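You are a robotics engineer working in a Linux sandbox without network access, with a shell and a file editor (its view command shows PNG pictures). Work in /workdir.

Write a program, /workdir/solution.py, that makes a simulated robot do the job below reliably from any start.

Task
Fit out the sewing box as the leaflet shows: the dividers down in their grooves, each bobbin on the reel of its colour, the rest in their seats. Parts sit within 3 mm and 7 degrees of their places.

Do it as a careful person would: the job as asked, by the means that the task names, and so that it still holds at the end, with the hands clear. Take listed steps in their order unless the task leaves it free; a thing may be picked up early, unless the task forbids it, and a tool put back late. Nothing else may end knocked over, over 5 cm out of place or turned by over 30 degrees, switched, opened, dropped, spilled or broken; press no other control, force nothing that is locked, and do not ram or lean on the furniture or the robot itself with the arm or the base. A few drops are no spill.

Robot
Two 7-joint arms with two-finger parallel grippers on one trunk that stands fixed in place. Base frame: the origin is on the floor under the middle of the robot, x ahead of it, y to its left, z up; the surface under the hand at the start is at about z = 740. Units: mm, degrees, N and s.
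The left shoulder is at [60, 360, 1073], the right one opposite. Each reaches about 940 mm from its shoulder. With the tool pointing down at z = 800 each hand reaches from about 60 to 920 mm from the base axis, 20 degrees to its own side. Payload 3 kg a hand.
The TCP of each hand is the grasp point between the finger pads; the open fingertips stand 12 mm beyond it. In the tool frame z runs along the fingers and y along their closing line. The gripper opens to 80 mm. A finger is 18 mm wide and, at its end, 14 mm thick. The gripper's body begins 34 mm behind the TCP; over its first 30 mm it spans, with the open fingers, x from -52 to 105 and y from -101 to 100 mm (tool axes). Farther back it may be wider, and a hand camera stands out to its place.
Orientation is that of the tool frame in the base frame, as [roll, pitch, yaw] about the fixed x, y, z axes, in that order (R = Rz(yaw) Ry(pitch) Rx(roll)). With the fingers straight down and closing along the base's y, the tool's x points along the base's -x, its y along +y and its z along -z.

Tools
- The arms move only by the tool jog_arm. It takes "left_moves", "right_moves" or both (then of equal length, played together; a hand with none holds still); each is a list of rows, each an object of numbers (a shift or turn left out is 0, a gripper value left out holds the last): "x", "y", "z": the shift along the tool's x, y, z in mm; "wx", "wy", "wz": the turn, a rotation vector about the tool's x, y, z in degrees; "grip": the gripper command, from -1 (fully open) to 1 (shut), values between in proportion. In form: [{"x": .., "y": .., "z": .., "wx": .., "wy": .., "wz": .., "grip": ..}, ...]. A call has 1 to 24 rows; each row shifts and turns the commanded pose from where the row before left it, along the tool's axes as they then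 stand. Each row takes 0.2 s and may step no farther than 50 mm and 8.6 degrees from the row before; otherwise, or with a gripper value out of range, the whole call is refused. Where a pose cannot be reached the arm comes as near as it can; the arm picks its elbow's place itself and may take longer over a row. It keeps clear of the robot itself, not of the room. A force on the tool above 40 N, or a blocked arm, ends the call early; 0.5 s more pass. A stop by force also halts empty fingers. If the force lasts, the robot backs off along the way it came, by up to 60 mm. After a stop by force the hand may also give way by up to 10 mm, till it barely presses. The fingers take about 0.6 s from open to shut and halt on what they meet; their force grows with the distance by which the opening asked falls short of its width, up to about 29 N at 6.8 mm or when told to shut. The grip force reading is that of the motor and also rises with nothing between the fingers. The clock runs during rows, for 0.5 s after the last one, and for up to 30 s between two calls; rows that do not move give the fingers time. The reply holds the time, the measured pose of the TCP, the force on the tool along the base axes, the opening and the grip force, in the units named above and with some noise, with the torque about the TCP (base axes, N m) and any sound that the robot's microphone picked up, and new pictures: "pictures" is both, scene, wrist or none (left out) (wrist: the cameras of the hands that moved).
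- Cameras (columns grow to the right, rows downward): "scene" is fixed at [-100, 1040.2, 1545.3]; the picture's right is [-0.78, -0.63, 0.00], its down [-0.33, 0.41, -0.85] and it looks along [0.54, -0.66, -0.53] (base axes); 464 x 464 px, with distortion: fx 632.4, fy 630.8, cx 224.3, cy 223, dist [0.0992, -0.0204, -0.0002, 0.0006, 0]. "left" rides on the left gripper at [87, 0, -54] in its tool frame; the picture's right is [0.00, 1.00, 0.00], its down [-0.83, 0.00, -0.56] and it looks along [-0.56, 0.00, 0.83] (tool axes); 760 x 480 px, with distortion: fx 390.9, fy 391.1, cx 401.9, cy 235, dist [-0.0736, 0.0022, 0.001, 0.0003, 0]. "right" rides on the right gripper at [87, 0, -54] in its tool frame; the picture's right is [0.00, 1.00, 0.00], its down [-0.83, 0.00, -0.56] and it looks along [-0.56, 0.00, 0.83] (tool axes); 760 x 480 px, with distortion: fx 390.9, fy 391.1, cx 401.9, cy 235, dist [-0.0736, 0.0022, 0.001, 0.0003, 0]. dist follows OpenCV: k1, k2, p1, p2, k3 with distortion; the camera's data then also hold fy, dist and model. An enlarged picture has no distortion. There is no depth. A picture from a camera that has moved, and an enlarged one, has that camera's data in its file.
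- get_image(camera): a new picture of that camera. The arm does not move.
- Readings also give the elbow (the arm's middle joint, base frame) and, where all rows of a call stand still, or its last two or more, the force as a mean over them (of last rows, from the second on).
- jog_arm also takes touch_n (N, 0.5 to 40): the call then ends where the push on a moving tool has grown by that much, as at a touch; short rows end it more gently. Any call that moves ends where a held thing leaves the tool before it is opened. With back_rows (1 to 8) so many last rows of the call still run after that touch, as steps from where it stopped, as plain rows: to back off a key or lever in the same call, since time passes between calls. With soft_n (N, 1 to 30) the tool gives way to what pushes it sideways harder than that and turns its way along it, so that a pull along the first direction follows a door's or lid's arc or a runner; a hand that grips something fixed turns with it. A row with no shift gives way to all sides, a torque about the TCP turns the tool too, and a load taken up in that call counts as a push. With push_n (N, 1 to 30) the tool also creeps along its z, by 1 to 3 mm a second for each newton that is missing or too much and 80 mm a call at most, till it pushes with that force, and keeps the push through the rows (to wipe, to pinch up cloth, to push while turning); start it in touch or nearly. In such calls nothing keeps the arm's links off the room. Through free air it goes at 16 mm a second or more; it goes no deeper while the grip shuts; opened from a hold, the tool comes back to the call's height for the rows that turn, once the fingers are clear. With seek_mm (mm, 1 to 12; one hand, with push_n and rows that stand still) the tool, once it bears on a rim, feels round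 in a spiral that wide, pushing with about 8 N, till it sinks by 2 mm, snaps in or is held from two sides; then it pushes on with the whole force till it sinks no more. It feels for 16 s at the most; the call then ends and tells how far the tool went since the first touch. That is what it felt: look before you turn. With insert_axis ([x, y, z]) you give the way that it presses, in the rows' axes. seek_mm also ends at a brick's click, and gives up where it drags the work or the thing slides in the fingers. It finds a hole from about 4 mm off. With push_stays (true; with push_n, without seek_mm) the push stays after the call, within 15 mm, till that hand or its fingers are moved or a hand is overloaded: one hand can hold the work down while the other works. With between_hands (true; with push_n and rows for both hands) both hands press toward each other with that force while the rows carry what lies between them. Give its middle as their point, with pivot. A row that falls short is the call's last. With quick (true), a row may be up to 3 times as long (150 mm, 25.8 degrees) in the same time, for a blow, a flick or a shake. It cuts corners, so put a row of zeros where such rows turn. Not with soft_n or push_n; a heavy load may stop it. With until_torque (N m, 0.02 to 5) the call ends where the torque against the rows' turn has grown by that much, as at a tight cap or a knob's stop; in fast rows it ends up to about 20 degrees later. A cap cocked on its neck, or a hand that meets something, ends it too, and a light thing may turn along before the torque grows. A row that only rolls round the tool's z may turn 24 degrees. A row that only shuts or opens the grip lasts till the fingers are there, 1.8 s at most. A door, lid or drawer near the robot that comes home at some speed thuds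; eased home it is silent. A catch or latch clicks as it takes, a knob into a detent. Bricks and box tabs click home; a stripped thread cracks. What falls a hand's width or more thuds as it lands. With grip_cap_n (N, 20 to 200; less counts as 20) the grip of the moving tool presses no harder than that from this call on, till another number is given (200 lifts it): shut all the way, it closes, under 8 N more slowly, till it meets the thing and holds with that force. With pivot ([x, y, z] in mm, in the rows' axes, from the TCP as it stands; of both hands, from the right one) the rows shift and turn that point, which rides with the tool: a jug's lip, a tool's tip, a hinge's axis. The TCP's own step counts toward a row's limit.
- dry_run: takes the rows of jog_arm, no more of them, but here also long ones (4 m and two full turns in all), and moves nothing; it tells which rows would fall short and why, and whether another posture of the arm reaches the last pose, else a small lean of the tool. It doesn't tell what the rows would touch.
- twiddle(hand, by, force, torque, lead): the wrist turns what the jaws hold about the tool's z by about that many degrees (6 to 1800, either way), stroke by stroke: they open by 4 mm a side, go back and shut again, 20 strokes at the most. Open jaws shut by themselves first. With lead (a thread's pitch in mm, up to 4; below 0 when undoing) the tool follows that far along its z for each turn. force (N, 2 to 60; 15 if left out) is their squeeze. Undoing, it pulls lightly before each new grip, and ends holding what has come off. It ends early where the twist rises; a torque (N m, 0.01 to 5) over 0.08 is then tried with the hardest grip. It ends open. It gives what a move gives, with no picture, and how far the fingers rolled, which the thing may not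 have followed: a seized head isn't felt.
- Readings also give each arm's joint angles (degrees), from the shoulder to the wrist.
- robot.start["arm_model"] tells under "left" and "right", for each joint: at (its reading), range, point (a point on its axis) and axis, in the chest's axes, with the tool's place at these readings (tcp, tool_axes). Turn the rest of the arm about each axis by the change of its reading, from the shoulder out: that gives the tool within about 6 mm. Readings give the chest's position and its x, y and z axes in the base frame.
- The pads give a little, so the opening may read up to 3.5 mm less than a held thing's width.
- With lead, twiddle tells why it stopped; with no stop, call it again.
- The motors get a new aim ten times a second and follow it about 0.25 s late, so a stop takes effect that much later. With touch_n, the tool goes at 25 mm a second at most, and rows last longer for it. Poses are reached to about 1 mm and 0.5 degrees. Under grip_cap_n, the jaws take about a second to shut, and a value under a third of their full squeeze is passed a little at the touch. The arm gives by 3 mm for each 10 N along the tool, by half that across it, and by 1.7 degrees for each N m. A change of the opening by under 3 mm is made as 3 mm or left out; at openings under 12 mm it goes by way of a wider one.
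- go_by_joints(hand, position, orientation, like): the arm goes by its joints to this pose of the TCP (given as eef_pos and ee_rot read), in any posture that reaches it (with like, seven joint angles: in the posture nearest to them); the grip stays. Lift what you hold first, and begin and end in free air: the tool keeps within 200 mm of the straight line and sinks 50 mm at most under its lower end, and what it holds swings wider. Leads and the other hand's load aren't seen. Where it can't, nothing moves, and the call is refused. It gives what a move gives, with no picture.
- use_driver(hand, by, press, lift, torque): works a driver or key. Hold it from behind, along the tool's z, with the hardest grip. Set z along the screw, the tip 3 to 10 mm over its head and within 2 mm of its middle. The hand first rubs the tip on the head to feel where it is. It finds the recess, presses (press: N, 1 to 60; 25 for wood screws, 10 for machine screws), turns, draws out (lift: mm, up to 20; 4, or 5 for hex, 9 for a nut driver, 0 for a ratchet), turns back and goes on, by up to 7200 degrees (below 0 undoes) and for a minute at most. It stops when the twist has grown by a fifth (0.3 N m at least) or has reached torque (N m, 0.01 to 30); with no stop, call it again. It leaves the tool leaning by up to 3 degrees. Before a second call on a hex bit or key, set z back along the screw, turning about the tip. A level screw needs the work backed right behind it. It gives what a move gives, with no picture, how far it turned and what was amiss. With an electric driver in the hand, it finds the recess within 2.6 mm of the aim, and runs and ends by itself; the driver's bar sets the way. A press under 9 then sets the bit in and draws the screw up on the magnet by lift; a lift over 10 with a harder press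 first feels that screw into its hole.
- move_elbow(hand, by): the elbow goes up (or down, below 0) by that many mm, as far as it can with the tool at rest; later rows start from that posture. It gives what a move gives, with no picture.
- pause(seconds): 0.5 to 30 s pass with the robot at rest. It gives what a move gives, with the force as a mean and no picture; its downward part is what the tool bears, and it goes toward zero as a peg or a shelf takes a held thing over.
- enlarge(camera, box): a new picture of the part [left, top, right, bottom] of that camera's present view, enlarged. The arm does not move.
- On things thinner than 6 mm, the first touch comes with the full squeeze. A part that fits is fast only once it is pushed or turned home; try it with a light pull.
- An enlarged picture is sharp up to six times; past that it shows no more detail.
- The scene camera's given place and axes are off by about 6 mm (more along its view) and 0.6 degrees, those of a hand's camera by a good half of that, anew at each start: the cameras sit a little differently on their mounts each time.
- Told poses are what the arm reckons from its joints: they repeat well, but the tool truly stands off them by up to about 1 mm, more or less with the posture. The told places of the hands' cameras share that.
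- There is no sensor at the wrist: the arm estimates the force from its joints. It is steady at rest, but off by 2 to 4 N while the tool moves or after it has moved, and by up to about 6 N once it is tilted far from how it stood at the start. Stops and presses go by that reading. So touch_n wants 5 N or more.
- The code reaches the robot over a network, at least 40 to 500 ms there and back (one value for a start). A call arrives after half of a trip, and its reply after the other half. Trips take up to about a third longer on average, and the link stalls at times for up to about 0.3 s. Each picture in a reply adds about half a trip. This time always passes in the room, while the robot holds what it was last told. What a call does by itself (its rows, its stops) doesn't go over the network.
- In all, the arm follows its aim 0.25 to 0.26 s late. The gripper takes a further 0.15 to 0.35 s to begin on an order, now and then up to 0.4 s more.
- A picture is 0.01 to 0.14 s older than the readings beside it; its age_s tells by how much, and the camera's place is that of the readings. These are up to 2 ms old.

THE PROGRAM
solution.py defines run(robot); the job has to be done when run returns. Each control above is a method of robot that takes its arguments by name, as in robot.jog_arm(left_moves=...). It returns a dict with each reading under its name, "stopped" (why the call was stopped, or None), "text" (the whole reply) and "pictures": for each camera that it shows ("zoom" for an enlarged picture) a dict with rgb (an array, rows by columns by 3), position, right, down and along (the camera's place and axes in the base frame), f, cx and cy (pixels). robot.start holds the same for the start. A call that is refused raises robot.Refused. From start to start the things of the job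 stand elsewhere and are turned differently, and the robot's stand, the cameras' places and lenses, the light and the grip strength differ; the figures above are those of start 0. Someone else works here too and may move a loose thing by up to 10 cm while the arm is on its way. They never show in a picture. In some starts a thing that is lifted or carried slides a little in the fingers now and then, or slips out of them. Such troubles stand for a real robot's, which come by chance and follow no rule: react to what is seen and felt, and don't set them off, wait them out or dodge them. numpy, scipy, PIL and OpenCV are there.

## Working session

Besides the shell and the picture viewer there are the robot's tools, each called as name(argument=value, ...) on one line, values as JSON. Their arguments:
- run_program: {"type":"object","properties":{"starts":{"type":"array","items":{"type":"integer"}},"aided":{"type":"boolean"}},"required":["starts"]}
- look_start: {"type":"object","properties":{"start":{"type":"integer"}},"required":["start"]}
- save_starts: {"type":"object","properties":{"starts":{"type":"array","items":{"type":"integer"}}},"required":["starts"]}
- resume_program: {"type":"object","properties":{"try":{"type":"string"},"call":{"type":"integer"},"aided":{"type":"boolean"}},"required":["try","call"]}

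Start 0 reads:
time: 0.0
left_eef_pos: [624.9, 243.0, 1023.8]
left_ee_rot: [-180.0, 0.0, -180.0]
left_force: [0.0, 0.0, 0.0]
left_wrist_torque: [0.0, 0.0, 0.0]
left_width: 79.9
left_finger_force: 0.0
left_joint angles: [6.8, 7.6, 5.0, 116.1, -0.8, 56.3, 12.2]
left_elbow: [181.8, 337.9, 1375.0]
right_eef_pos: [573.7, -162.1, 1036.2]
right_ee_rot: [-180.0, 0.0, 180.0]
right_force: [0.0, 0.0, 0.0]
right_wrist_torque: [0.0, 0.0, 0.0]
right_width: 79.9
right_finger_force: 0.1
right_joint angles: [16.4, 2.5, 4.7, 120.8, -0.3, 56.7, 21.3]
right_elbow: [150.0, -326.0, 1384.9]
chest position: [0.0, -0.1, 1073.0]
chest axes: [[1.0, -0.0002, 0.0], [0.0002, 1.0, 0.0], [0.0, 0.0, 1.0]]
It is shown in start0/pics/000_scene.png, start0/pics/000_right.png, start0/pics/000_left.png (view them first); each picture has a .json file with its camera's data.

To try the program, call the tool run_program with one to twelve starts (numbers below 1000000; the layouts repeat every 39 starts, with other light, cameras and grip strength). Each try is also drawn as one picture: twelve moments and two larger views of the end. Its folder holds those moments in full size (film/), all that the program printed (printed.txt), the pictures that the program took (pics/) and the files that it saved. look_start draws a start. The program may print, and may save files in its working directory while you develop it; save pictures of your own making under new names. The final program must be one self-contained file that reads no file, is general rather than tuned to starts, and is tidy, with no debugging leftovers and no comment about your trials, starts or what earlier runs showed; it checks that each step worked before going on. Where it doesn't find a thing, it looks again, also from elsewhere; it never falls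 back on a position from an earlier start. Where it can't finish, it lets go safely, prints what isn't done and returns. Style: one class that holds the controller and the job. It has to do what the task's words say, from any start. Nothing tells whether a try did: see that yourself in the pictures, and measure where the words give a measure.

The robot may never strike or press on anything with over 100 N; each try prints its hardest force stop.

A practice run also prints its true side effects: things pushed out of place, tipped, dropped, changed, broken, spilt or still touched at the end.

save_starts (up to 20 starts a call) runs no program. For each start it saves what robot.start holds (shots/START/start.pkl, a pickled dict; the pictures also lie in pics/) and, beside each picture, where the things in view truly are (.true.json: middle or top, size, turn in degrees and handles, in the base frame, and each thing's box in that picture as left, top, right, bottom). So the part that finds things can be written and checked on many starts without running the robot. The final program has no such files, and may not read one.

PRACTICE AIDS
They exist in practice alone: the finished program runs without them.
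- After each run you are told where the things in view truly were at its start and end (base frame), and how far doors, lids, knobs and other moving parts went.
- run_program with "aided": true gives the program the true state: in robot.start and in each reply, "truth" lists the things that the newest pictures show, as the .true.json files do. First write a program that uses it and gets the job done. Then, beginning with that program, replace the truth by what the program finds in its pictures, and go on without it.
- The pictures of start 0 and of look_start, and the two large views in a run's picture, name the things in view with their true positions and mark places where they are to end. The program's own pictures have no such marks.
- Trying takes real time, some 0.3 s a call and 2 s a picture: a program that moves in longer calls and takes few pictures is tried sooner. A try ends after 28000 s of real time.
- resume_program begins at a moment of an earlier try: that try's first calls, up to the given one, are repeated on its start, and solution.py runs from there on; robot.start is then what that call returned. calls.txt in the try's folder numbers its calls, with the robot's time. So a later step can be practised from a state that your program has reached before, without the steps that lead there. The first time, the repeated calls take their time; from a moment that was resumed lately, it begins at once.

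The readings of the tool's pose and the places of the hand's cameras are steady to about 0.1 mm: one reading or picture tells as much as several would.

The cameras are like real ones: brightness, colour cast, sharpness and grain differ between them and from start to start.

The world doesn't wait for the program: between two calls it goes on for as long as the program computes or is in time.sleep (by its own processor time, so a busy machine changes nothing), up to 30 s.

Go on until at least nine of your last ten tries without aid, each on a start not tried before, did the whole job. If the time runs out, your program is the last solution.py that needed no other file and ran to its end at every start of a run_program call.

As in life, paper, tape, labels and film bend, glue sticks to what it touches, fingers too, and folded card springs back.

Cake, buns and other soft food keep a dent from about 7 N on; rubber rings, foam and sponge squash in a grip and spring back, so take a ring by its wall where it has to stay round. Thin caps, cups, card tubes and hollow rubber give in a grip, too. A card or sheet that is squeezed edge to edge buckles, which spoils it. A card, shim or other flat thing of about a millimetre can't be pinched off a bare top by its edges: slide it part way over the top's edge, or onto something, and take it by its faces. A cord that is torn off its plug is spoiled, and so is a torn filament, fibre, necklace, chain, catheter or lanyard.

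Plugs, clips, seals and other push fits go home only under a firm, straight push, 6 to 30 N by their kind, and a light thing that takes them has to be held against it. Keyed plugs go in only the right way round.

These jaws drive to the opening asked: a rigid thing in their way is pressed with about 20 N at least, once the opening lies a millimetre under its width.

```bash
cd /workdir; ls -laR . | head -50; cat start0/pics/*.json; nproc; free -g; python3 -c "import cv2, scipy, numpy; print(cv2.__version__, scipy.__version__, numpy.__version__)"; pip list 2>/dev/null
```

```text
.:
total 16
drwxr-xr-x  4 agent agent 4096 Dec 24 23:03 .
drwxr-xr-x 22 root  root  4096 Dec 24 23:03 ..
drwxr-xr-x  2 agent agent 4096 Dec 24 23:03 pics
drwxr-xr-x  3 agent agent 4096 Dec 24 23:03 start0

./pics:
total 8
drwxr-xr-x 2 agent agent 4096 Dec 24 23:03 .
drwxr-xr-x 4 agent agent 4096 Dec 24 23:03 ..

./start0:
total 12
drwxr-xr-x 3 agent agent 4096 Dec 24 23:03 .
drwxr-xr-x 4 agent agent 4096 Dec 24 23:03 ..
drwxr-xr-x 2 agent agent 4096 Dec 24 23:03 pics

./start0/pics:
total 1248
drwxr-xr-x 2 agent agent   4096 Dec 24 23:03 .
drwxr-xr-x 3 agent agent   4096 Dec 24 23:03 ..
-rw-r--r-- 1 agent agent    270 Jan  1  1970 000_left.json
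-rw-r--r-- 1 agent agent 451548 Jan  1  1970 000_left.png
-rw-r--r-- 1 agent agent    273 Jan  1  1970 000_right.json
-rw-r--r-- 1 agent agent 461852 Jan  1  1970 000_right.png
-rw-r--r-- 1 agent agent    278 Jan  1  1970 000_scene.json
-rw-r--r-- 1 agent agent 336796 Jan  1  1970 000_scene.png
{"position": [537.1, 243.5, 1077.3], "right": [0.0003, 1.0, -0.0002], "down": [0.827, -0.0001, 0.5622], "along": [0.5622, -0.0004, -0.827], "f": 390.9, "cx": 401.9, "cy": 235.0, "fy": 391.1, "dist": [-0.0736, 0.0022, 0.001, 0.0003, 0], "model": "radial", "age_s": 0.031}{"position": [486.9, -162.5, 1090.5], "right": [-0.0004, 1.0, -0.0004], "down": [0.8268, 0.0006, 0.5624], "along": [0.5624, -0.0001, -0.8268], "f": 390.9, "cx": 401.9, "cy": 235.0, "fy": 391.1, "dist": [-0.0736, 0.0022, 0.001, 0.0003, 0], "model": "radial", "age_s": 0.044}{"position": [-100.0, 1040.2, 1545.3], "right": [-0.7772, -0.6293, 0.0], "down": [-0.3312, 0.4091, -0.8503], "along": [0.5351, -0.6608, -0.5263], "f": 632.4, "cx": 224.3, "cy": 223.0, "fy": 630.8, "dist": [0.0992, -0.0204, -0.0002, 0.0006, 0], "model": "radial", "age_s": 0.097}2
               total        used        free      shared  buff/cache   available
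Mem:               3           0           3           0           0           3
Swap:              0           0           0
4.12.0 1.16.1 2.3.5
```

View /workdir/start0/pics/000_scene.png

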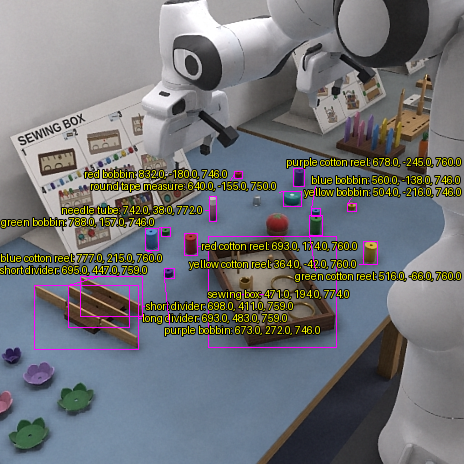

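View /workdir/start0/pics/000_right.png

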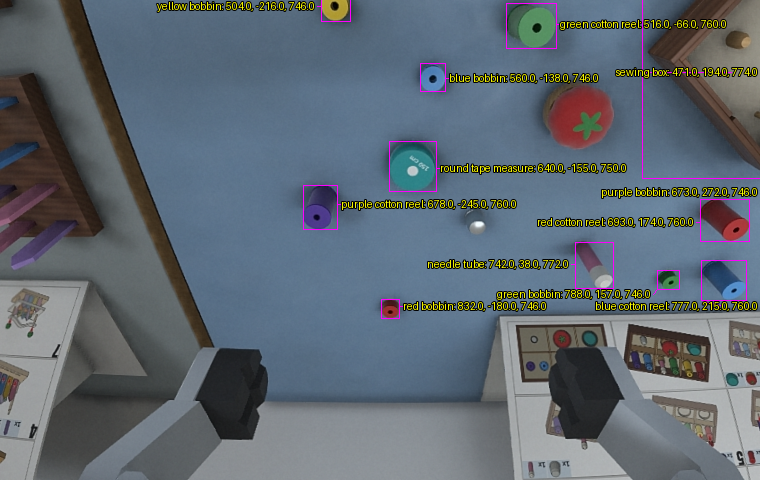

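View /workdir/start0/pics/000_left.png

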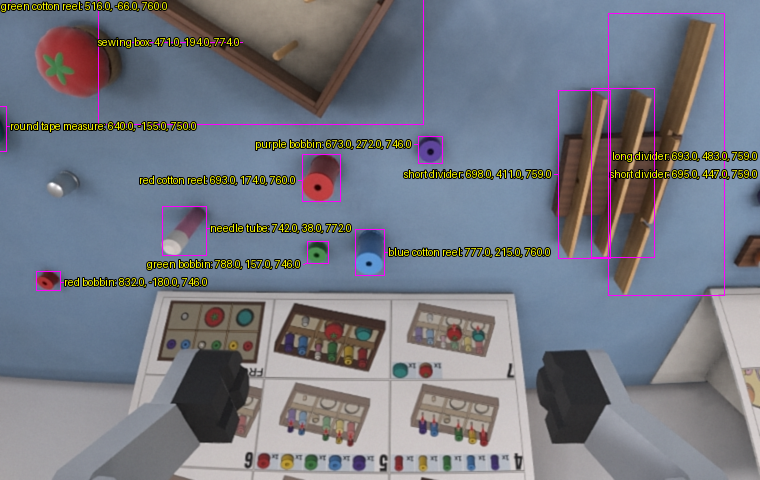

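save_starts(starts=[0,1,2,3,4,5,6,7,8,9,10,11,12,13,14,15,16,17,18,19])

```text
shots/0: start.pkl, pics/000_scene.true.json, pics/000_right.true.json, pics/000_left.true.json
shots/1: start.pkl, pics/000_scene.true.json, pics/000_right.true.json, pics/000_left.true.json
shots/2: start.pkl, pics/000_scene.true.json, pics/000_right.true.json, pics/000_left.true.json
shots/3: start.pkl, pics/000_scene.true.json, pics/000_right.true.json, pics/000_left.true.json
shots/4: start.pkl, pics/000_scene.true.json, pics/000_right.true.json, pics/000_left.true.json
shots/5: start.pkl, pics/000_scene.true.json, pics/000_right.true.json, pics/000_left.true.json
shots/6: start.pkl, pics/000_scene.true.json, pics/000_right.true.json, pics/000_left.true.json
shots/7: start.pkl, pics/000_scene.true.json, pics/000_right.true.json, pics/000_left.true.json
shots/8: start.pkl, pics/000_scene.true.json, pics/000_right.true.json, pics/000_left.true.json
shots/9: start.pkl, pics/000_scene.true.json, pics/000_right.true.json, pics/000_left.true.json
shots/10: start.pkl, pics/000_scene.true.json, pics/000_right.true.json, pics/000_left.true.json
shots/11: start.pkl, pics/000_scene.true.json, pics/000_right.true.json, pics/000_left.true.json
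shots/12: start.pkl, pics/000_scene.true.json, pics/000_right.true.json, pics/000_left.true.json
shots/13: start.pkl, pics/000_scene.true.json, pics/000_right.true.json, pics/000_left.true.json
shots/14: start.pkl, pics/000_scene.true.json, pics/000_right.true.json, pics/000_left.true.json
shots/15: start.pkl, pics/000_scene.true.json, pics/000_right.true.json, pics/000_left.true.json
shots/16: start.pkl, pics/000_scene.true.json, pics/000_right.true.json, pics/000_left.true.json
shots/17: start.pkl, pics/000_scene.true.json, pics/000_right.true.json, pics/000_left.true.json
shots/18: start.pkl, pics/000_scene.true.json, pics/000_right.true.json, pics/000_left.true.json
shots/19: start.pkl, pics/000_scene.true.json, pics/000_right.true.json, pics/000_left.true.json
```

look_start(start=1)

```text
time: 0.0
left_eef_pos: [668.7, 163.7, 984.6]
left_ee_rot: [180.0, 0.0, 180.0]
left_force: [0.0, 0.0, 0.0]
left_wrist_torque: [0.0, 0.0, 0.0]
left_width: 80.1
left_finger_force: 0.1
left_joint angles: [15.5, 20.5, 2.6, 103.8, -1.1, 55.6, 18.6]
left_elbow: [240.1, 306.1, 1340.0]
right_eef_pos: [559.4, -340.1, 1041.9]
right_ee_rot: [180.0, 0.0, 180.0]
right_force: [0.0, 0.0, 0.0]
right_wrist_torque: [0.0, 0.0, 0.0]
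right_width: 80.1
right_finger_force: 0.0
right_joint angles: [2.0, -6.2, 0.3, 130.4, 0.0, 55.8, 2.2]
right_elbow: [108.0, -358.0, 1395.9]
chest position: [0.0, -0.1, 1072.9]
chest axes: [[1.0, -0.0002, 0.0], [0.0002, 1.0, 0.0], [0.0, 0.0, 1.0]]
pictures: runs/002_start1/pics/000_scene.png, runs/002_start1/pics/000_right.png, runs/002_start1/pics/000_left.png
```

save_starts(starts=[20,21,22,23,24,25,26,27,28,29,30,31,32,33,34,35,36,37,38])

```text
shots/20: start.pkl, pics/000_scene.true.json, pics/000_right.true.json, pics/000_left.true.json
shots/21: start.pkl, pics/000_scene.true.json, pics/000_right.true.json, pics/000_left.true.json
shots/22: start.pkl, pics/000_scene.true.json, pics/000_right.true.json, pics/000_left.true.json
shots/23: start.pkl, pics/000_scene.true.json, pics/000_right.true.json, pics/000_left.true.json
shots/24: start.pkl, pics/000_scene.true.json, pics/000_right.true.json, pics/000_left.true.json
shots/25: start.pkl, pics/000_scene.true.json, pics/000_right.true.json, pics/000_left.true.json
shots/26: start.pkl, pics/000_scene.true.json, pics/000_right.true.json, pics/000_left.true.json
shots/27: start.pkl, pics/000_scene.true.json, pics/000_right.true.json, pics/000_left.true.json
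shots/28: start.pkl, pics/000_scene.true.json, pics/000_right.true.json, pics/000_left.true.json
shots/29: start.pkl, pics/000_scene.true.json, pics/000_right.true.json, pics/000_left.true.json
shots/30: start.pkl, pics/000_scene.true.json, pics/000_right.true.json, pics/000_left.true.json
shots/31: start.pkl, pics/000_scene.true.json, pics/000_right.true.json, pics/000_left.true.json
shots/32: start.pkl, pics/000_scene.true.json, pics/000_right.true.json, pics/000_left.true.json
shots/33: start.pkl, pics/000_scene.true.json, pics/000_right.true.json, pics/000_left.true.json
shots/34: start.pkl, pics/000_scene.true.json, pics/000_right.true.json, pics/000_left.true.json
shots/35: start.pkl, pics/000_scene.true.json, pics/000_right.true.json, pics/000_left.true.json
shots/36: start.pkl, pics/000_scene.true.json, pics/000_right.true.json, pics/000_left.true.json
shots/37: start.pkl, pics/000_scene.true.json, pics/000_right.true.json, pics/000_left.true.json
shots/38: start.pkl, pics/000_scene.true.json, pics/000_right.true.json, pics/000_left.true.json
```

```bash
cd /workdir; ls shots/0 shots/0/pics; cat shots/0/pics/000_scene.true.json; echo; cat shots/0/pics/000_left.true.json; echo; python3 -c "
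import pickle
d=pickle.load(open('shots/0/start.pkl','rb'))
for k,v in d.items():
    if k=='pictures':
        for c,p in v.items(): print(c,{a:(b if a!='rgb' else b.shape) for a,b in p.items()})
    else: print(k,repr(v))
"
```

```text
shots/0:
pics
start.pkl

shots/0/pics:
000_left.json
000_left.png
000_left.true.json
000_right.json
000_right.png
000_right.true.json
000_scene.json
000_scene.png
000_scene.true.json
{"time_s": 0.0, "things": [{"name": "sewing box", "centre": [471.0, 194.0, 774.0], "size": [280.0, 170.0, 68.0], "yaw": -35.0, "tilt": 0, "foot_top_z": [740.0, 808.0], "box": [208, 236, 336, 347]}, {"name": "long divider", "centre": [693.0, 483.0, 759.0], "size": [269.0, 4.0, 26.0], "yaw": 4.0, "tilt": 0, "foot_top_z": [746.0, 772.0], "box": [34, 285, 138, 349]}, {"name": "short divider", "centre": [695.0, 447.0, 759.0], "size": [159.0, 4.0, 26.0], "yaw": 4.0, "tilt": 0, "foot_top_z": [746.0, 772.0], "box": [68, 285, 129, 327]}, {"name": "short divider", "centre": [698.0, 411.0, 759.0], "size": [159.0, 4.0, 26.0], "yaw": 4.0, "tilt": 0, "foot_top_z": [746.0, 772.0], "box": [80, 276, 142, 316]}, {"name": "red cotton reel", "centre": [693.0, 174.0, 760.0], "size": [27.0, 27.0, 40.0], "yaw": -11.0, "tilt": 0, "foot_top_z": [740.0, 780.0], "box": [184, 233, 197, 255]}, {"name": "red bobbin", "centre": [832.0, -180.0, 746.0], "size": [21.0, 21.0, 12.0], "yaw": 47.0, "tilt": 0, "foot_top_z": [740.0, 752.0], "box": [234, 171, 242, 178]}, {"name": "yellow cotton reel", "centre": [364.0, -42.0, 760.0], "size": [27.0, 27.0, 40.0], "yaw": 55.0, "tilt": 0, "foot_top_z": [740.0, 780.0], "box": [363, 241, 377, 264]}, {"name": "yellow bobbin", "centre": [504.0, -216.0, 746.0], "size": [21.0, 21.0, 12.0], "yaw": -144.0, "tilt": 0, "foot_top_z": [740.0, 752.0], "box": [347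, 203, 356, 211]}, {"name": "green cotton reel", "centre": [516.0, -66.0, 760.0], "size": [27.0, 27.0, 40.0], "yaw": -149.0, "tilt": 0, "foot_top_z": [740.0, 780.0], "box": [309, 215, 322, 235]}, {"name": "green bobbin", "centre": [788.0, 157.0, 746.0], "size": [21.0, 21.0, 12.0], "yaw": -129.0, "tilt": 0, "foot_top_z": [740.0, 752.0], "box": [161, 227, 170, 236]}, {"name": "blue cotton reel", "centre": [777.0, 215.0, 760.0], "size": [27.0, 27.0, 40.0], "yaw": -106.0, "tilt": 0, "foot_top_z": [740.0, 780.0], "box": [145, 228, 158, 250]}, {"name": "blue bobbin", "centre": [560.0, -138.0, 746.0], "size": [21.0, 21.0, 12.0], "yaw": -90.0, "tilt": 0, "foot_top_z": [740.0, 752.0], "box": [311, 208, 320, 216]}, {"name": "purple cotton reel", "centre": [678.0, -245.0, 760.0], "size": [27.0, 27.0, 40.0], "yaw": -7.0, "tilt": 0, "foot_top_z": [740.0, 780.0], "box": [293, 168, 304, 186]}, {"name": "purple bobbin", "centre": [673.0, 272.0, 746.0], "size": [21.0, 21.0, 12.0], "yaw": 84.0, "tilt": 0, "foot_top_z": [740.0, 752.0], "box": [164, 268, 174, 278]}, {"name": "needle tube", "centre": [742.0, 38.0, 772.0], "size": [18.0, 18.0, 64.0], "yaw": 68.0, "tilt": 0, "foot_top_z": [740.0, 804.0], "box": [209, 196, 216, 221]}, {"name": "round tape measure", "centre": [640.0, -155.0, 750.0], "size": [44.0, 44.0, 20.0], "yaw": -127.0, "tilt": 0, "foot_top_z": [740.0, 760.0], "box": [283, 191, 301, 206]}]}
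{"time_s": 0.0, "things": [{"name": "sewing box", "centre": [471.0, 194.0, 774.0], "size": [280.0, 170.0, 68.0], "yaw": -35.0, "tilt": 0, "foot_top_z": [740.0, 808.0], "box": [98, -45, 423, 124]}, {"name": "long divider", "centre": [693.0, 483.0, 759.0], "size": [269.0, 4.0, 26.0], "yaw": 4.0, "tilt": 0, "foot_top_z": [746.0, 772.0], "box": [608, 13, 724, 295]}, {"name": "short divider", "centre": [695.0, 447.0, 759.0], "size": [159.0, 4.0, 26.0], "yaw": 4.0, "tilt": 0, "foot_top_z": [746.0, 772.0], "box": [591, 88, 654, 257]}, {"name": "short divider", "centre": [698.0, 411.0, 759.0], "size": [159.0, 4.0, 26.0], "yaw": 4.0, "tilt": 0, "foot_top_z": [746.0, 772.0], "box": [558, 90, 610, 258]}, {"name": "red cotton reel", "centre": [693.0, 174.0, 760.0], "size": [27.0, 27.0, 40.0], "yaw": -11.0, "tilt": 0, "foot_top_z": [740.0, 780.0], "box": [302, 154, 340, 201]}, {"name": "red bobbin", "centre": [832.0, -180.0, 746.0], "size": [21.0, 21.0, 12.0], "yaw": 47.0, "tilt": 0, "foot_top_z": [740.0, 752.0], "box": [36, 271, 60, 290]}, {"name": "yellow cotton reel", "centre": [364.0, -42.0, 760.0], "size": [27.0, 27.0, 40.0], "yaw": 55.0, "tilt": 0, "foot_top_z": [740.0, 780.0]}, {"name": "yellow bobbin", "centre": [504.0, -216.0, 746.0], "size": [21.0, 21.0, 12.0], "yaw": -144.0, "tilt": 0, "foot_top_z": [740.0, 752.0]}, {"name": "green cotton reel", "centre": [516.0, -66.0, 760.0], "size": [27.0, 27.0, 40.0], "yaw": -149.0, "tilt": 0, "foot_top_z": [740.0, 780.0], "box": [1, -19, 20, -9]}, {"name": "green bobbin", "centre": [788.0, 157.0, 746.0], "size": [21.0, 21.0, 12.0], "yaw": -129.0, "tilt": 0, "foot_top_z": [740.0, 752.0], "box": [307, 241, 328, 263]}, {"name": "blue cotton reel", "centre": [777.0, 215.0, 760.0], "size": [27.0, 27.0, 40.0], "yaw": -106.0, "tilt": 0, "foot_top_z":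 [740.0, 780.0], "box": [355, 229, 384, 275]}, {"name": "blue bobbin", "centre": [560.0, -138.0, 746.0], "size": [21.0, 21.0, 12.0], "yaw": -90.0, "tilt": 0, "foot_top_z": [740.0, 752.0]}, {"name": "purple cotton reel", "centre": [678.0, -245.0, 760.0], "size": [27.0, 27.0, 40.0], "yaw": -7.0, "tilt": 0, "foot_top_z": [740.0, 780.0]}, {"name": "purple bobbin", "centre": [673.0, 272.0, 746.0], "size": [21.0, 21.0, 12.0], "yaw": 84.0, "tilt": 0, "foot_top_z": [740.0, 752.0], "box": [418, 136, 442, 163]}, {"name": "needle tube", "centre": [742.0, 38.0, 772.0], "size": [18.0, 18.0, 64.0], "yaw": 68.0, "tilt": 0, "foot_top_z": [740.0, 804.0], "box": [162, 206, 206, 255]}, {"name": "round tape measure", "centre": [640.0, -155.0, 750.0], "size": [44.0, 44.0, 20.0], "yaw": -127.0, "tilt": 0, "foot_top_z": [740.0, 760.0], "box": [-14, 106, 6, 151]}]}
stopped None
text 'time: 0.0\nleft_eef_pos: [624.9, 243.0, 1023.8]\nleft_ee_rot: [-180.0, 0.0, -180.0]\nleft_force: [0.0, 0.0, 0.0]\nleft_wrist_torque: [0.0, 0.0, 0.0]\nleft_width: 79.9\nleft_finger_force: 0.0\nleft_joint angles: [6.8, 7.6, 5.0, 116.1, -0.8, 56.3, 12.2]\nleft_elbow: [181.8, 337.9, 1375.0]\nright_eef_pos: [573.7, -162.1, 1036.2]\nright_ee_rot: [-180.0, 0.0, 180.0]\nright_force: [0.0, 0.0, 0.0]\nright_wrist_torque: [0.0, 0.0, 0.0]\nright_width: 79.9\nright_finger_force: 0.1\nright_joint angles: [16.4, 2.5, 4.7, 120.8, -0.3, 56.7, 21.3]\nright_elbow: [150.0, -326.0, 1384.9]\nchest position: [0.0, -0.1, 1073.0]\nchest axes: [[1.0, -0.0002, 0.0], [0.0002, 1.0, 0.0], [0.0, 0.0, 1.0]]'
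time 0.0
left_eef_pos [624.9, 243.0, 1023.8]
left_ee_rot [-180.0, 0.0, -180.0]
left_force [0.0, 0.0, 0.0]
left_wrist_torque [0.0, 0.0, 0.0]
left_width 79.9
left_finger_force 0.0
left_joint angles [6.8, 7.6, 5.0, 116.1, -0.8, 56.3, 12.2]
left_elbow [181.8, 337.9, 1375.0]
right_eef_pos [573.7, -162.1, 1036.2]
right_ee_rot [-180.0, 0.0, 180.0]
right_force [0.0, 0.0, 0.0]
right_wrist_torque [0.0, 0.0, 0.0]
right_width 79.9
right_finger_force 0.1
right_joint angles [16.4, 2.5, 4.7, 120.8, -0.3, 56.7, 21.3]
right_elbow [150.0, -326.0, 1384.9]
chest position [0.0, -0.1, 1073.0]
chest axes [[1.0, -0.0002, 0.0], [0.0002, 1.0, 0.0], [0.0, 0.0, 1.0]]
scene {'position': array([-100. , 1040.2, 1545.3]), 'right': array([-0.7772, -0.6293,  0.    ]), 'down': array([-0.3312,  0.4091, -0.8503]), 'along': array([ 0.5351, -0.6608, -0.5263]), 'f': 632.4, 'cx': 224.3, 'cy': 223.0, 'fy': 630.8, 'dist': array([ 0.0992, -0.0204, -0.0002,  0.0006,  0.    ]), 'model': 'radial', 'age_s': 0.097, 'rgb': (464, 464, 3)}
right {'position': array([ 486.9, -162.5, 1090.5]), 'right': array([-4.e-04,  1.e+00, -4.e-04]), 'down': array([8.268e-01, 6.000e-04, 5.624e-01]), 'along': array([ 5.624e-01, -1.000e-04, -8.268e-01]), 'f': 390.9, 'cx': 401.9, 'cy': 235.0, 'fy': 391.1, 'dist': array([-0.0736,  0.0022,  0.001 ,  0.0003,  0.    ]), 'model': 'radial', 'age_s': 0.044, 'rgb': (480, 760, 3)}
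left {'position': array([ 537.1,  243.5, 1077.3]), 'right': array([ 3.e-04,  1.e+00, -2.e-04]), 'down': array([ 8.270e-01, -1.000e-04,  5.622e-01]), 'along': array([ 5.622e-01, -4.000e-04, -8.270e-01]), 'f': 390.9, 'cx': 401.9, 'cy': 235.0, 'fy': 391.1, 'dist': array([-0.0736,  0.0022,  0.001 ,  0.0003,  0.    ]), 'model': 'radial', 'age_s': 0.031, 'rgb': (480, 760, 3)}
arm_model {'left': {'at': [6.8, 7.62, 5.04, 116.11, -0.8, 56.31, 12.22], 'range': [[-164.0, 164.0], [-99.0, 99.0], [-164.0, 164.0], [6.0, 174.0], [-164.0, 164.0], [-33.0, 179.0], [-209.0, 119.0]], 'point': [[60.0, 360.0, 0.0], [60.0, 360.0, 0.0], [101.6, 355.0, 313.2], [181.6, 338.2, 302.3], [538.8, 261.9, 157.9], [538.8, 261.9, 157.9], [624.8, 243.2, 50.9]], 'axis': [[0.0, 0.0, -1.0], [0.1184, 0.993, 0.0], [-0.1317, 0.0157, -0.9912], [0.2044, 0.9788, -0.0117], [-0.813, 0.1764, 0.5549], [0.212, 0.9773, -0.0001], [0.0003, 0.0, 1.0]], 'slides': [False, False, False, False, False, False, False], 'tcp': [624.8, 243.2, -49.1], 'tool_axes': [[-1.0, 0.0004, 0.0003], [0.0004, 1.0, 0.0], [-0.0003, 0.0, -1.0]]}, 'right': {'at': [16.41, 2.48, 4.72, 120.83, -0.25, 56.7, 21.27], 'range': [[-164.0, 164.0], [-99.0, 99.0], [-164.0, 164.0], [6.0, 174.0], [-164.0, 164.0], [-33.0, 179.0], [-209.0, 119.0]], 'point': [[60.0, -360.0, 0.0], [60.0, -360.0, 0.0], [73.1, -356.1, 315.7], [150.0, -326.4, 312.1], [491.4, -193.9, 170.3], [491.4, -193.9, 170.3], [573.4, -162.0, 63.3]], 'axis': [[0.0, 0.0, 1.0], [-0.2826, 0.9593, 0.0], [0.0415, 0.0122, 0.9991], [-0.3605, 0.9328, 0.0036], [0.7789, 0.3031, -0.549], [-0.3628, 0.9319, -0.0001], [0.0, -0.0001, -1.0]], 'slides': [False, False, False, False, False, False, False], 'tcp': [573.4, -162.0, -36.7], 'tool_axes': [[-1.0, 0.0, 0.0], [0.0, 1.0, -0.0001], [0.0, -0.0001, -1.0]]}}
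```

View /workdir/runs/002_start1/pics/000_scene.png

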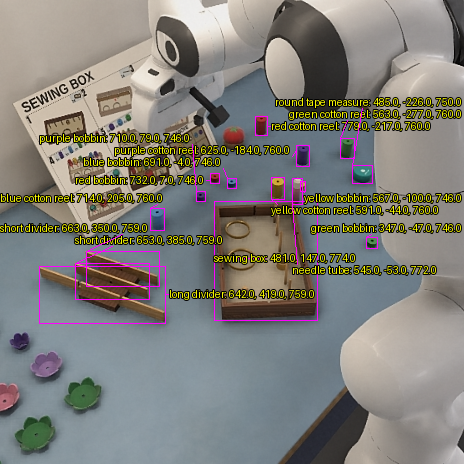

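View /workdir/runs/002_start1/pics/000_left.png

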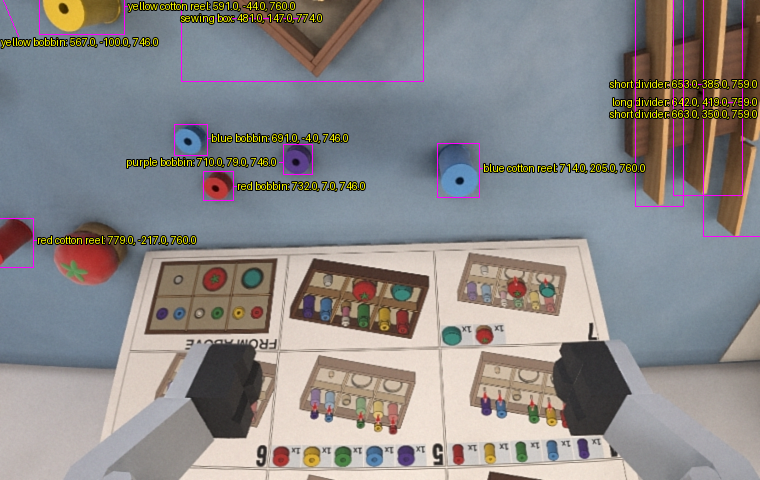

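```bash
cd /workdir; cat > tab.py <<'E'
import json,pickle,numpy as np
allt={}
for s in range(39):
    th={}
    for c in ['scene','left','right']:
        t=json.load(open(f'shots/{s}/pics/000_{c}.true.json'))
        n=0
        for x in t['things']:
            key=x['name']+str(x['centre']) if x['name']=='short divider' else x['name']
            th[key]=x
    allt[s]=th
    d=pickle.load(open(f'shots/{s}/start.pkl','rb'))
    b=th['sewing box'];l=th.get('long divider')
    print(s,len(th),b['centre'],b['size'],b['yaw'],'| long',l and (l['centre'],l['yaw']),[ (v['centre'],v['yaw']) for k,v in th.items() if k.startswith('short')],d['chest position'],d['pictures']['scene']['position'])
names=set()
for s in allt:
    for k,v in allt[s].items(): names.add((v['name'],tuple(v['size']),tuple(v['foot_top_z']),v['tilt']))
for n in sorted(names):print(n)
P=np.array([v['centre'] for s in allt for k,v in allt[s].items() if 'divider' not in k and 'box' not in k])
print(P.min(0),P.max(0))
md=[]
for s in allt:
    L=[v for k,v in allt[s].items() if 'divider' not in k and 'box' not in k]
    m=min((np.hypot(*(np.array(a['centre'])-b['centre'])[:2])-a['size'][0]/2-b['size'][0]/2,a['name'],b['name']) for i,a in enumerate(L) for b in L[:i])
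    print(s,m)
pickle.dump(allt,open('allt.pkl','wb'))
E
python3 tab.py
python3 - <<'E'
from PIL import Image
import pickle
for k in range(4):
    im=Image.new('RGB',(464*4,464*3))
    for i in range(12):
        s=k*12+i
        if s>38: break
        d=pickle.load(open(f'/workdir/shots/{s}/start.pkl','rb'))
        im.paste(Image.fromarray(d['pictures']['scene']['rgb']),(464*(i%4),464*(i//4)))
    im.save(f'/workdir/pics/sheet{k}.png')
E
```

```text
0 16 [471.0, 194.0, 774.0] [280.0, 170.0, 68.0] -35.0 | long ([693.0, 483.0, 759.0], 4.0) [([695.0, 447.0, 759.0], 4.0), ([698.0, 411.0, 759.0], 4.0)] [0.0, -0.1, 1073.0] [-100.  1040.2 1545.3]
1 16 [481.0, 147.0, 774.0] [280.0, 170.0, 68.0] 135.0 | long ([642.0, 419.0, 759.0], 17.0) [([653.0, 385.0, 759.0], 17.0), ([663.0, 350.0, 759.0], 17.0)] [0.0, -0.1, 1072.9] [ -60.7  856.2 1642.8]
2 16 [633.0, 130.0, 774.0] [280.0, 170.0, 68.0] -90.0 | long ([615.0, 448.0, 759.0], 16.0) [([625.0, 413.0, 759.0], 16.0), ([635.0, 379.0, 759.0], 16.0)] [-0.1, 0.1, 1073.0] [ 198.8 -652.3 1411.6]
3 16 [452.0, 262.0, 774.0] [280.0, 170.0, 68.0] 23.0 | long ([527.0, 519.0, 759.0], -6.0) [([523.0, 483.0, 759.0], -6.0), ([520.0, 448.0, 759.0], -6.0)] [0.1, -0.1, 1073.0] [  38.8  709.8 1492.3]
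4 16 [647.0, 210.0, 774.0] [280.0, 170.0, 68.0] 3.0 | long ([591.0, 439.0, 759.0], 16.0) [([600.0, 404.0, 759.0], 16.0), ([610.0, 370.0, 759.0], 16.0)] [-0.1, -0.0, 1072.9] [ 145.8  285.6 2130.9]
5 16 [504.0, 205.0, 774.0] [280.0, 170.0, 68.0] -86.0 | long ([678.0, 480.0, 759.0], -13.0) [([670.0, 445.0, 759.0], -13.0), ([662.0, 410.0, 759.0], -13.0)] [-0.3, 0.2, 1073.0] [ 145.1 1115.5 1691.5]
6 16 [683.0, 180.0, 774.0] [280.0, 170.0, 68.0] -177.0 | long ([623.0, 438.0, 759.0], -23.0) [([609.0, 405.0, 759.0], -23.0), ([595.0, 372.0, 759.0], -23.0)] [0.2, 0.0, 1072.9] [ 176.9  725.6 1444.9]
7 16 [493.0, 118.0, 774.0] [280.0, 170.0, 68.0] 174.0 | long ([563.0, 504.0, 759.0], 6.0) [([567.0, 468.0, 759.0], 6.0), ([571.0, 433.0, 759.0], 6.0)] [0.1, 0.1, 1073.0] [ 171.    71.7 1775.4]
8 16 [654.0, 260.0, 774.0] [280.0, 170.0, 68.0] 174.0 | long ([705.0, 494.0, 759.0], 28.0) [([722.0, 462.0, 759.0], 28.0), ([739.0, 430.0, 759.0], 28.0)] [-0.1, 0.1, 1073.0] [ 452.   942.8 1486.9]
9 16 [674.0, 134.0, 774.0] [280.0, 170.0, 68.0] -91.0 | long ([722.0, 437.0, 759.0], -30.0) [([704.0, 406.0, 759.0], -30.0), ([686.0, 375.0, 759.0], -30.0)] [-0.1, -0.0, 1072.8] [ 412.2  -45.7 1798.1]
10 16 [608.0, 178.0, 774.0] [280.0, 170.0, 68.0] -92.0 | long ([619.0, 450.0, 759.0], -14.0) [([610.0, 415.0, 759.0], -14.0), ([601.0, 380.0, 759.0], -14.0)] [0.1, 0.1, 1072.9] [ 202.1  760.5 1401.1]
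11 16 [522.0, 308.0, 774.0] [280.0, 170.0, 68.0] -8.0 | long ([575.0, 526.0, 759.0], -8.0) [([570.0, 490.0, 759.0], -8.0), ([565.0, 455.0, 759.0], -8.0)] [-0.0, -0.1, 1073.1] [ 319.1 -610.8 1345.4]
12 16 [492.0, 216.0, 774.0] [280.0, 170.0, 68.0] 176.0 | long ([564.0, 448.0, 759.0], 2.0) [([566.0, 412.0, 759.0], 2.0), ([567.0, 376.0, 759.0], 2.0)] [0.0, -0.1, 1073.0] [-128.4  800.  1642. ]
13 16 [598.0, 205.0, 774.0] [280.0, 170.0, 68.0] -170.0 | long ([652.0, 492.0, 759.0], 5.0) [([655.0, 456.0, 759.0], 5.0), ([658.0, 420.0, 759.0], 5.0)] [0.1, -0.1, 1073.1] [ -73.8  979.3 1528. ]
14 16 [695.0, 200.0, 774.0] [280.0, 170.0, 68.0] -82.0 | long ([662.0, 470.0, 759.0], -23.0) [([648.0, 437.0, 759.0], -23.0), ([634.0, 404.0, 759.0], -23.0)] [0.1, -0.2, 1072.9] [ 350.4  793.4 1578.8]
15 16 [507.0, 246.0, 774.0] [280.0, 170.0, 68.0] -111.0 | long ([705.0, 493.0, 759.0], 23.0) [([720.0, 460.0, 759.0], 23.0), ([734.0, 427.0, 759.0], 23.0)] [0.2, -0.0, 1073.1] [ -70.6  905.7 1676.8]
16 16 [571.0, 199.0, 774.0] [280.0, 170.0, 68.0] -87.0 | long ([463.0, 495.0, 759.0], 31.0) [([481.0, 464.0, 759.0], 31.0), ([500.0, 433.0, 759.0], 31.0)] [0.0, -0.0, 1073.0] [  -1.9 1077.  1655. ]
17 16 [619.0, 121.0, 774.0] [280.0, 170.0, 68.0] 176.0 | long ([635.0, 378.0, 759.0], -28.0) [([618.0, 346.0, 759.0], -28.0), ([602.0, 314.0, 759.0], -28.0)] [0.1, 0.0, 1073.0] [ 165.1  727.7 1428.2]
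18 16 [636.0, 234.0, 774.0] [280.0, 170.0, 68.0] -85.0 | long ([659.0, 502.0, 759.0], 19.0) [([671.0, 468.0, 759.0], 19.0), ([683.0, 434.0, 759.0], 19.0)] [0.1, 0.1, 1072.9] [ 444.4  903.7 1408.2]
19 16 [666.0, 181.0, 774.0] [280.0, 170.0, 68.0] 123.0 | long ([702.0, 455.0, 759.0], 4.0) [([705.0, 419.0, 759.0], 4.0), ([708.0, 383.0, 759.0], 4.0)] [-0.1, -0.0, 1073.0] [  35.6   53.6 2110.9]
20 16 [500.0, 166.0, 774.0] [280.0, 170.0, 68.0] -178.0 | long ([637.0, 412.0, 759.0], -4.0) [([634.0, 376.0, 759.0], -4.0), ([632.0, 340.0, 759.0], -4.0)] [-0.1, 0.0, 1073.0] [  25.3  983.4 1680.9]
21 16 [616.0, 159.0, 774.0] [280.0, 170.0, 68.0] 91.0 | long ([632.0, 445.0, 759.0], 10.0) [([639.0, 410.0, 759.0], 10.0), ([645.0, 374.0, 759.0], 10.0)] [0.0, 0.1, 1072.9] [ 244.1  627.2 1523.3]
22 16 [573.0, 141.0, 774.0] [280.0, 170.0, 68.0] -90.0 | long ([583.0, 401.0, 759.0], 18.0) [([594.0, 367.0, 759.0], 18.0), ([605.0, 333.0, 759.0], 18.0)] [0.1, 0.0, 1073.1] [ 309.6  -25.2 1816. ]
23 16 [598.0, 245.0, 774.0] [280.0, 170.0, 68.0] -94.0 | long ([679.0, 538.0, 759.0], -7.0) [([675.0, 502.0, 759.0], -7.0), ([670.0, 467.0, 759.0], -7.0)] [-0.2, -0.0, 1072.8] [ 270.4  831.9 1406. ]
24 16 [576.0, 136.0, 774.0] [280.0, 170.0, 68.0] -89.0 | long ([541.0, 411.0, 759.0], 29.0) [([559.0, 379.0, 759.0], 29.0), ([576.0, 348.0, 759.0], 29.0)] [-0.2, -0.2, 1072.9] [ 249.9  -52.5 1788.6]
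25 16 [565.0, 236.0, 774.0] [280.0, 170.0, 68.0] -83.0 | long ([555.0, 501.0, 759.0], -2.0) [([554.0, 465.0, 759.0], -2.0), ([553.0, 429.0, 759.0], -2.0)] [-0.1, 0.3, 1073.0] [  13.7  678.  1508.9]
26 16 [695.0, 226.0, 774.0] [280.0, 170.0, 68.0] -72.0 | long ([553.0, 543.0, 759.0], 24.0) [([568.0, 511.0, 759.0], 24.0), ([583.0, 478.0, 759.0], 24.0)] [0.0, 0.1, 1073.0] [ 151.3  874.5 1390.7]
27 16 [491.0, 280.0, 774.0] [280.0, 170.0, 68.0] -164.0 | long ([540.0, 508.0, 759.0], -5.0) [([537.0, 473.0, 759.0], -5.0), ([534.0, 437.0, 759.0], -5.0)] [-0.1, 0.0, 1073.0] [ 382.6  283.6 1832.5]
28 16 [449.0, 120.0, 774.0] [280.0, 170.0, 68.0] -7.0 | long ([579.0, 353.0, 759.0], -25.0) [([564.0, 320.0, 759.0], -25.0), ([548.0, 288.0, 759.0], -25.0)] [-0.1, 0.1, 1072.9] [ 123.9  700.3 1464.9]
29 16 [702.0, 126.0, 774.0] [280.0, 170.0, 68.0] -105.0 | long ([591.0, 420.0, 759.0], -26.0) [([576.0, 388.0, 759.0], -26.0), ([560.0, 356.0, 759.0], -26.0)] [-0.0, -0.1, 1072.9] [ 213.   739.6 1404.1]
30 16 [570.0, 52.0, 774.0] [280.0, 170.0, 68.0] -171.0 | long ([591.0, 324.0, 759.0], -10.0) [([585.0, 288.0, 759.0], -10.0), ([579.0, 253.0, 759.0], -10.0)] [-0.2, 0.2, 1073.0] [ 353.8  934.  1675.4]
31 16 [589.0, 199.0, 774.0] [280.0, 170.0, 68.0] -52.0 | long ([660.0, 468.0, 759.0], 3.0) [([662.0, 432.0, 759.0], 3.0), ([664.0, 396.0, 759.0], 3.0)] [-0.1, -0.1, 1073.0] [ 339.2 -128.6 1758.4]
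32 16 [491.0, 53.0, 774.0] [280.0, 170.0, 68.0] -4.0 | long ([690.0, 389.0, 759.0], -3.0) [([689.0, 353.0, 759.0], -3.0), ([687.0, 317.0, 759.0], -3.0)] [-0.2, -0.1, 1073.0] [  37.4 1056.3 1601.5]
33 16 [468.0, 129.0, 774.0] [280.0, 170.0, 68.0] -159.0 | long ([651.0, 395.0, 759.0], 0.0) [([651.0, 359.0, 759.0], 0.0), ([651.0, 323.0, 759.0], 0.0)] [-0.0, 0.2, 1073.1] [   93.2 -1164.3  1105.2]
34 16 [515.0, 288.0, 774.0] [280.0, 170.0, 68.0] -128.0 | long ([609.0, 587.0, 759.0], -9.0) [([604.0, 551.0, 759.0], -9.0), ([599.0, 516.0, 759.0], -9.0)] [0.1, 0.1, 1073.0] [ 258.7  915.4 1381.5]
35 16 [484.0, 261.0, 774.0] [280.0, 170.0, 68.0] 81.0 | long ([675.0, 521.0, 759.0], 3.0) [([676.0, 485.0, 759.0], 3.0), ([678.0, 449.0, 759.0], 3.0)] [-0.0, -0.1, 1072.8] [ 225.3 -637.1 1401.5]
36 16 [511.0, 183.0, 774.0] [280.0, 170.0, 68.0] 5.0 | long ([735.0, 452.0, 759.0], -19.0) [([723.0, 418.0, 759.0], -19.0), ([712.0, 383.0, 759.0], -19.0)] [0.1, 0.3, 1072.9] [ 355.7 -600.7 1478.1]
37 16 [600.0, 163.0, 774.0] [280.0, 170.0, 68.0] -88.0 | long ([560.0, 428.0, 759.0], 0.0) [([561.0, 392.0, 759.0], 0.0), ([561.0, 356.0, 759.0], 0.0)] [0.0, -0.1, 1073.0] [ 166.3   21.5 2073.3]
38 16 [548.0, 141.0, 774.0] [280.0, 170.0, 68.0] -144.0 | long ([570.0, 460.0, 759.0], -4.0) [([567.0, 424.0, 759.0], -4.0), ([565.0, 388.0, 759.0], -4.0)] [-0.0, 0.1, 1073.0] [ -56.2  677.3 1394.7]
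('blue bobbin', (21.0, 21.0, 12.0), (740.0, 752.0), 0)
('blue cotton reel', (27.0, 27.0, 40.0), (740.0, 780.0), 0)
('green bobbin', (21.0, 21.0, 12.0), (740.0, 752.0), 0)
('green cotton reel', (27.0, 27.0, 40.0), (740.0, 780.0), 0)
('long divider', (269.0, 4.0, 26.0), (746.0, 772.0), 0)
('needle tube', (18.0, 18.0, 64.0), (740.0, 804.0), 0)
('purple bobbin', (21.0, 21.0, 12.0), (740.0, 752.0), 0)
('purple cotton reel', (27.0, 27.0, 40.0), (740.0, 780.0), 0)
('red bobbin', (21.0, 21.0, 12.0), (740.0, 752.0), 0)
('red cotton reel', (27.0, 27.0, 40.0), (740.0, 780.0), 0)
('round tape measure', (44.0, 44.0, 20.0), (740.0, 760.0), 0)
('sewing box', (280.0, 170.0, 68.0), (740.0, 808.0), 0)
('short divider', (159.0, 4.0, 26.0), (746.0, 772.0), 0)
('yellow bobbin', (21.0, 21.0, 12.0), (740.0, 752.0), 0)
('yellow cotton reel', (27.0, 27.0, 40.0), (740.0, 780.0), 0)
[ 307. -396.  746.] [928. 463. 772.]
0 (np.float64(35.033888572581766), 'blue cotton reel', 'green bobbin')
1 (np.float64(21.449970553582247), 'blue bobbin', 'red bobbin')
2 (np.float64(40.19501538281614), 'purple cotton reel', 'yellow bobbin')
3 (np.float64(41.850602172784676), 'needle tube', 'blue cotton reel')
4 (np.float64(27.764741360946438), 'green bobbin', 'yellow bobbin')
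5 (np.float64(39.483080554378645), 'purple cotton reel', 'yellow cotton reel')
6 (np.float64(30.662365412357957), 'green bobbin', 'yellow bobbin')
7 (np.float64(26.219518117958877), 'purple cotton reel', 'yellow bobbin')
8 (np.float64(31.326304774492215), 'green cotton reel', 'red bobbin')
9 (np.float64(32.86818798161687), 'round tape measure', 'purple bobbin')
10 (np.float64(46.06161783043132), 'purple cotton reel', 'red cotton reel')
11 (np.float64(21.099889135118723), 'green cotton reel', 'red bobbin')
12 (np.float64(36.245553203367585), 'blue cotton reel', 'green cotton reel')
13 (np.float64(26.358713248056688), 'blue cotton reel', 'red bobbin')
14 (np.float64(39.730802482811484), 'green cotton reel', 'yellow cotton reel')
15 (np.float64(35.844235926947874), 'round tape measure', 'yellow cotton reel')
16 (np.float64(21.537024344425184), 'round tape measure', 'purple bobbin')
17 (np.float64(51.75307010929424), 'needle tube', 'yellow bobbin')
18 (np.float64(30.3415126767741), 'green cotton reel', 'red bobbin')
19 (np.float64(29.600373133029585), 'blue cotton reel', 'red bobbin')
20 (np.float64(32.47114584074513), 'needle tube', 'blue bobbin')
21 (np.float64(30.3415126767741), 'yellow bobbin', 'yellow cotton reel')
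22 (np.float64(25.953272709454048), 'needle tube', 'purple bobbin')
23 (np.float64(48.3394774656273), 'blue cotton reel', 'yellow bobbin')
24 (np.float64(35.18238818828917), 'round tape measure', 'red cotton reel')
25 (np.float64(49.59347797189639), 'blue bobbin', 'yellow cotton reel')
26 (np.float64(26.010637094172637), 'purple bobbin', 'blue bobbin')
27 (np.float64(17.0), 'yellow bobbin', 'yellow cotton reel')
28 (np.float64(30.29513659838392), 'round tape measure', 'yellow cotton reel')
29 (np.float64(28.64876634922564), 'purple bobbin', 'blue bobbin')
30 (np.float64(35.04462507680822), 'purple bobbin', 'red bobbin')
31 (np.float64(29.12363799656123), 'needle tube', 'blue cotton reel')
32 (np.float64(21.69465984809196), 'needle tube', 'yellow bobbin')
33 (np.float64(18.156340767525464), 'needle tube', 'red bobbin')
34 (np.float64(30.626001134990652), 'blue cotton reel', 'green bobbin')
35 (np.float64(35.753854494650845), 'green bobbin', 'yellow bobbin')
36 (np.float64(30.688820407423826), 'purple cotton reel', 'blue cotton reel')
37 (np.float64(32.0), 'purple bobbin', 'yellow cotton reel')
38 (np.float64(27.934164902525687), 'needle tube', 'yellow bobbin')
```

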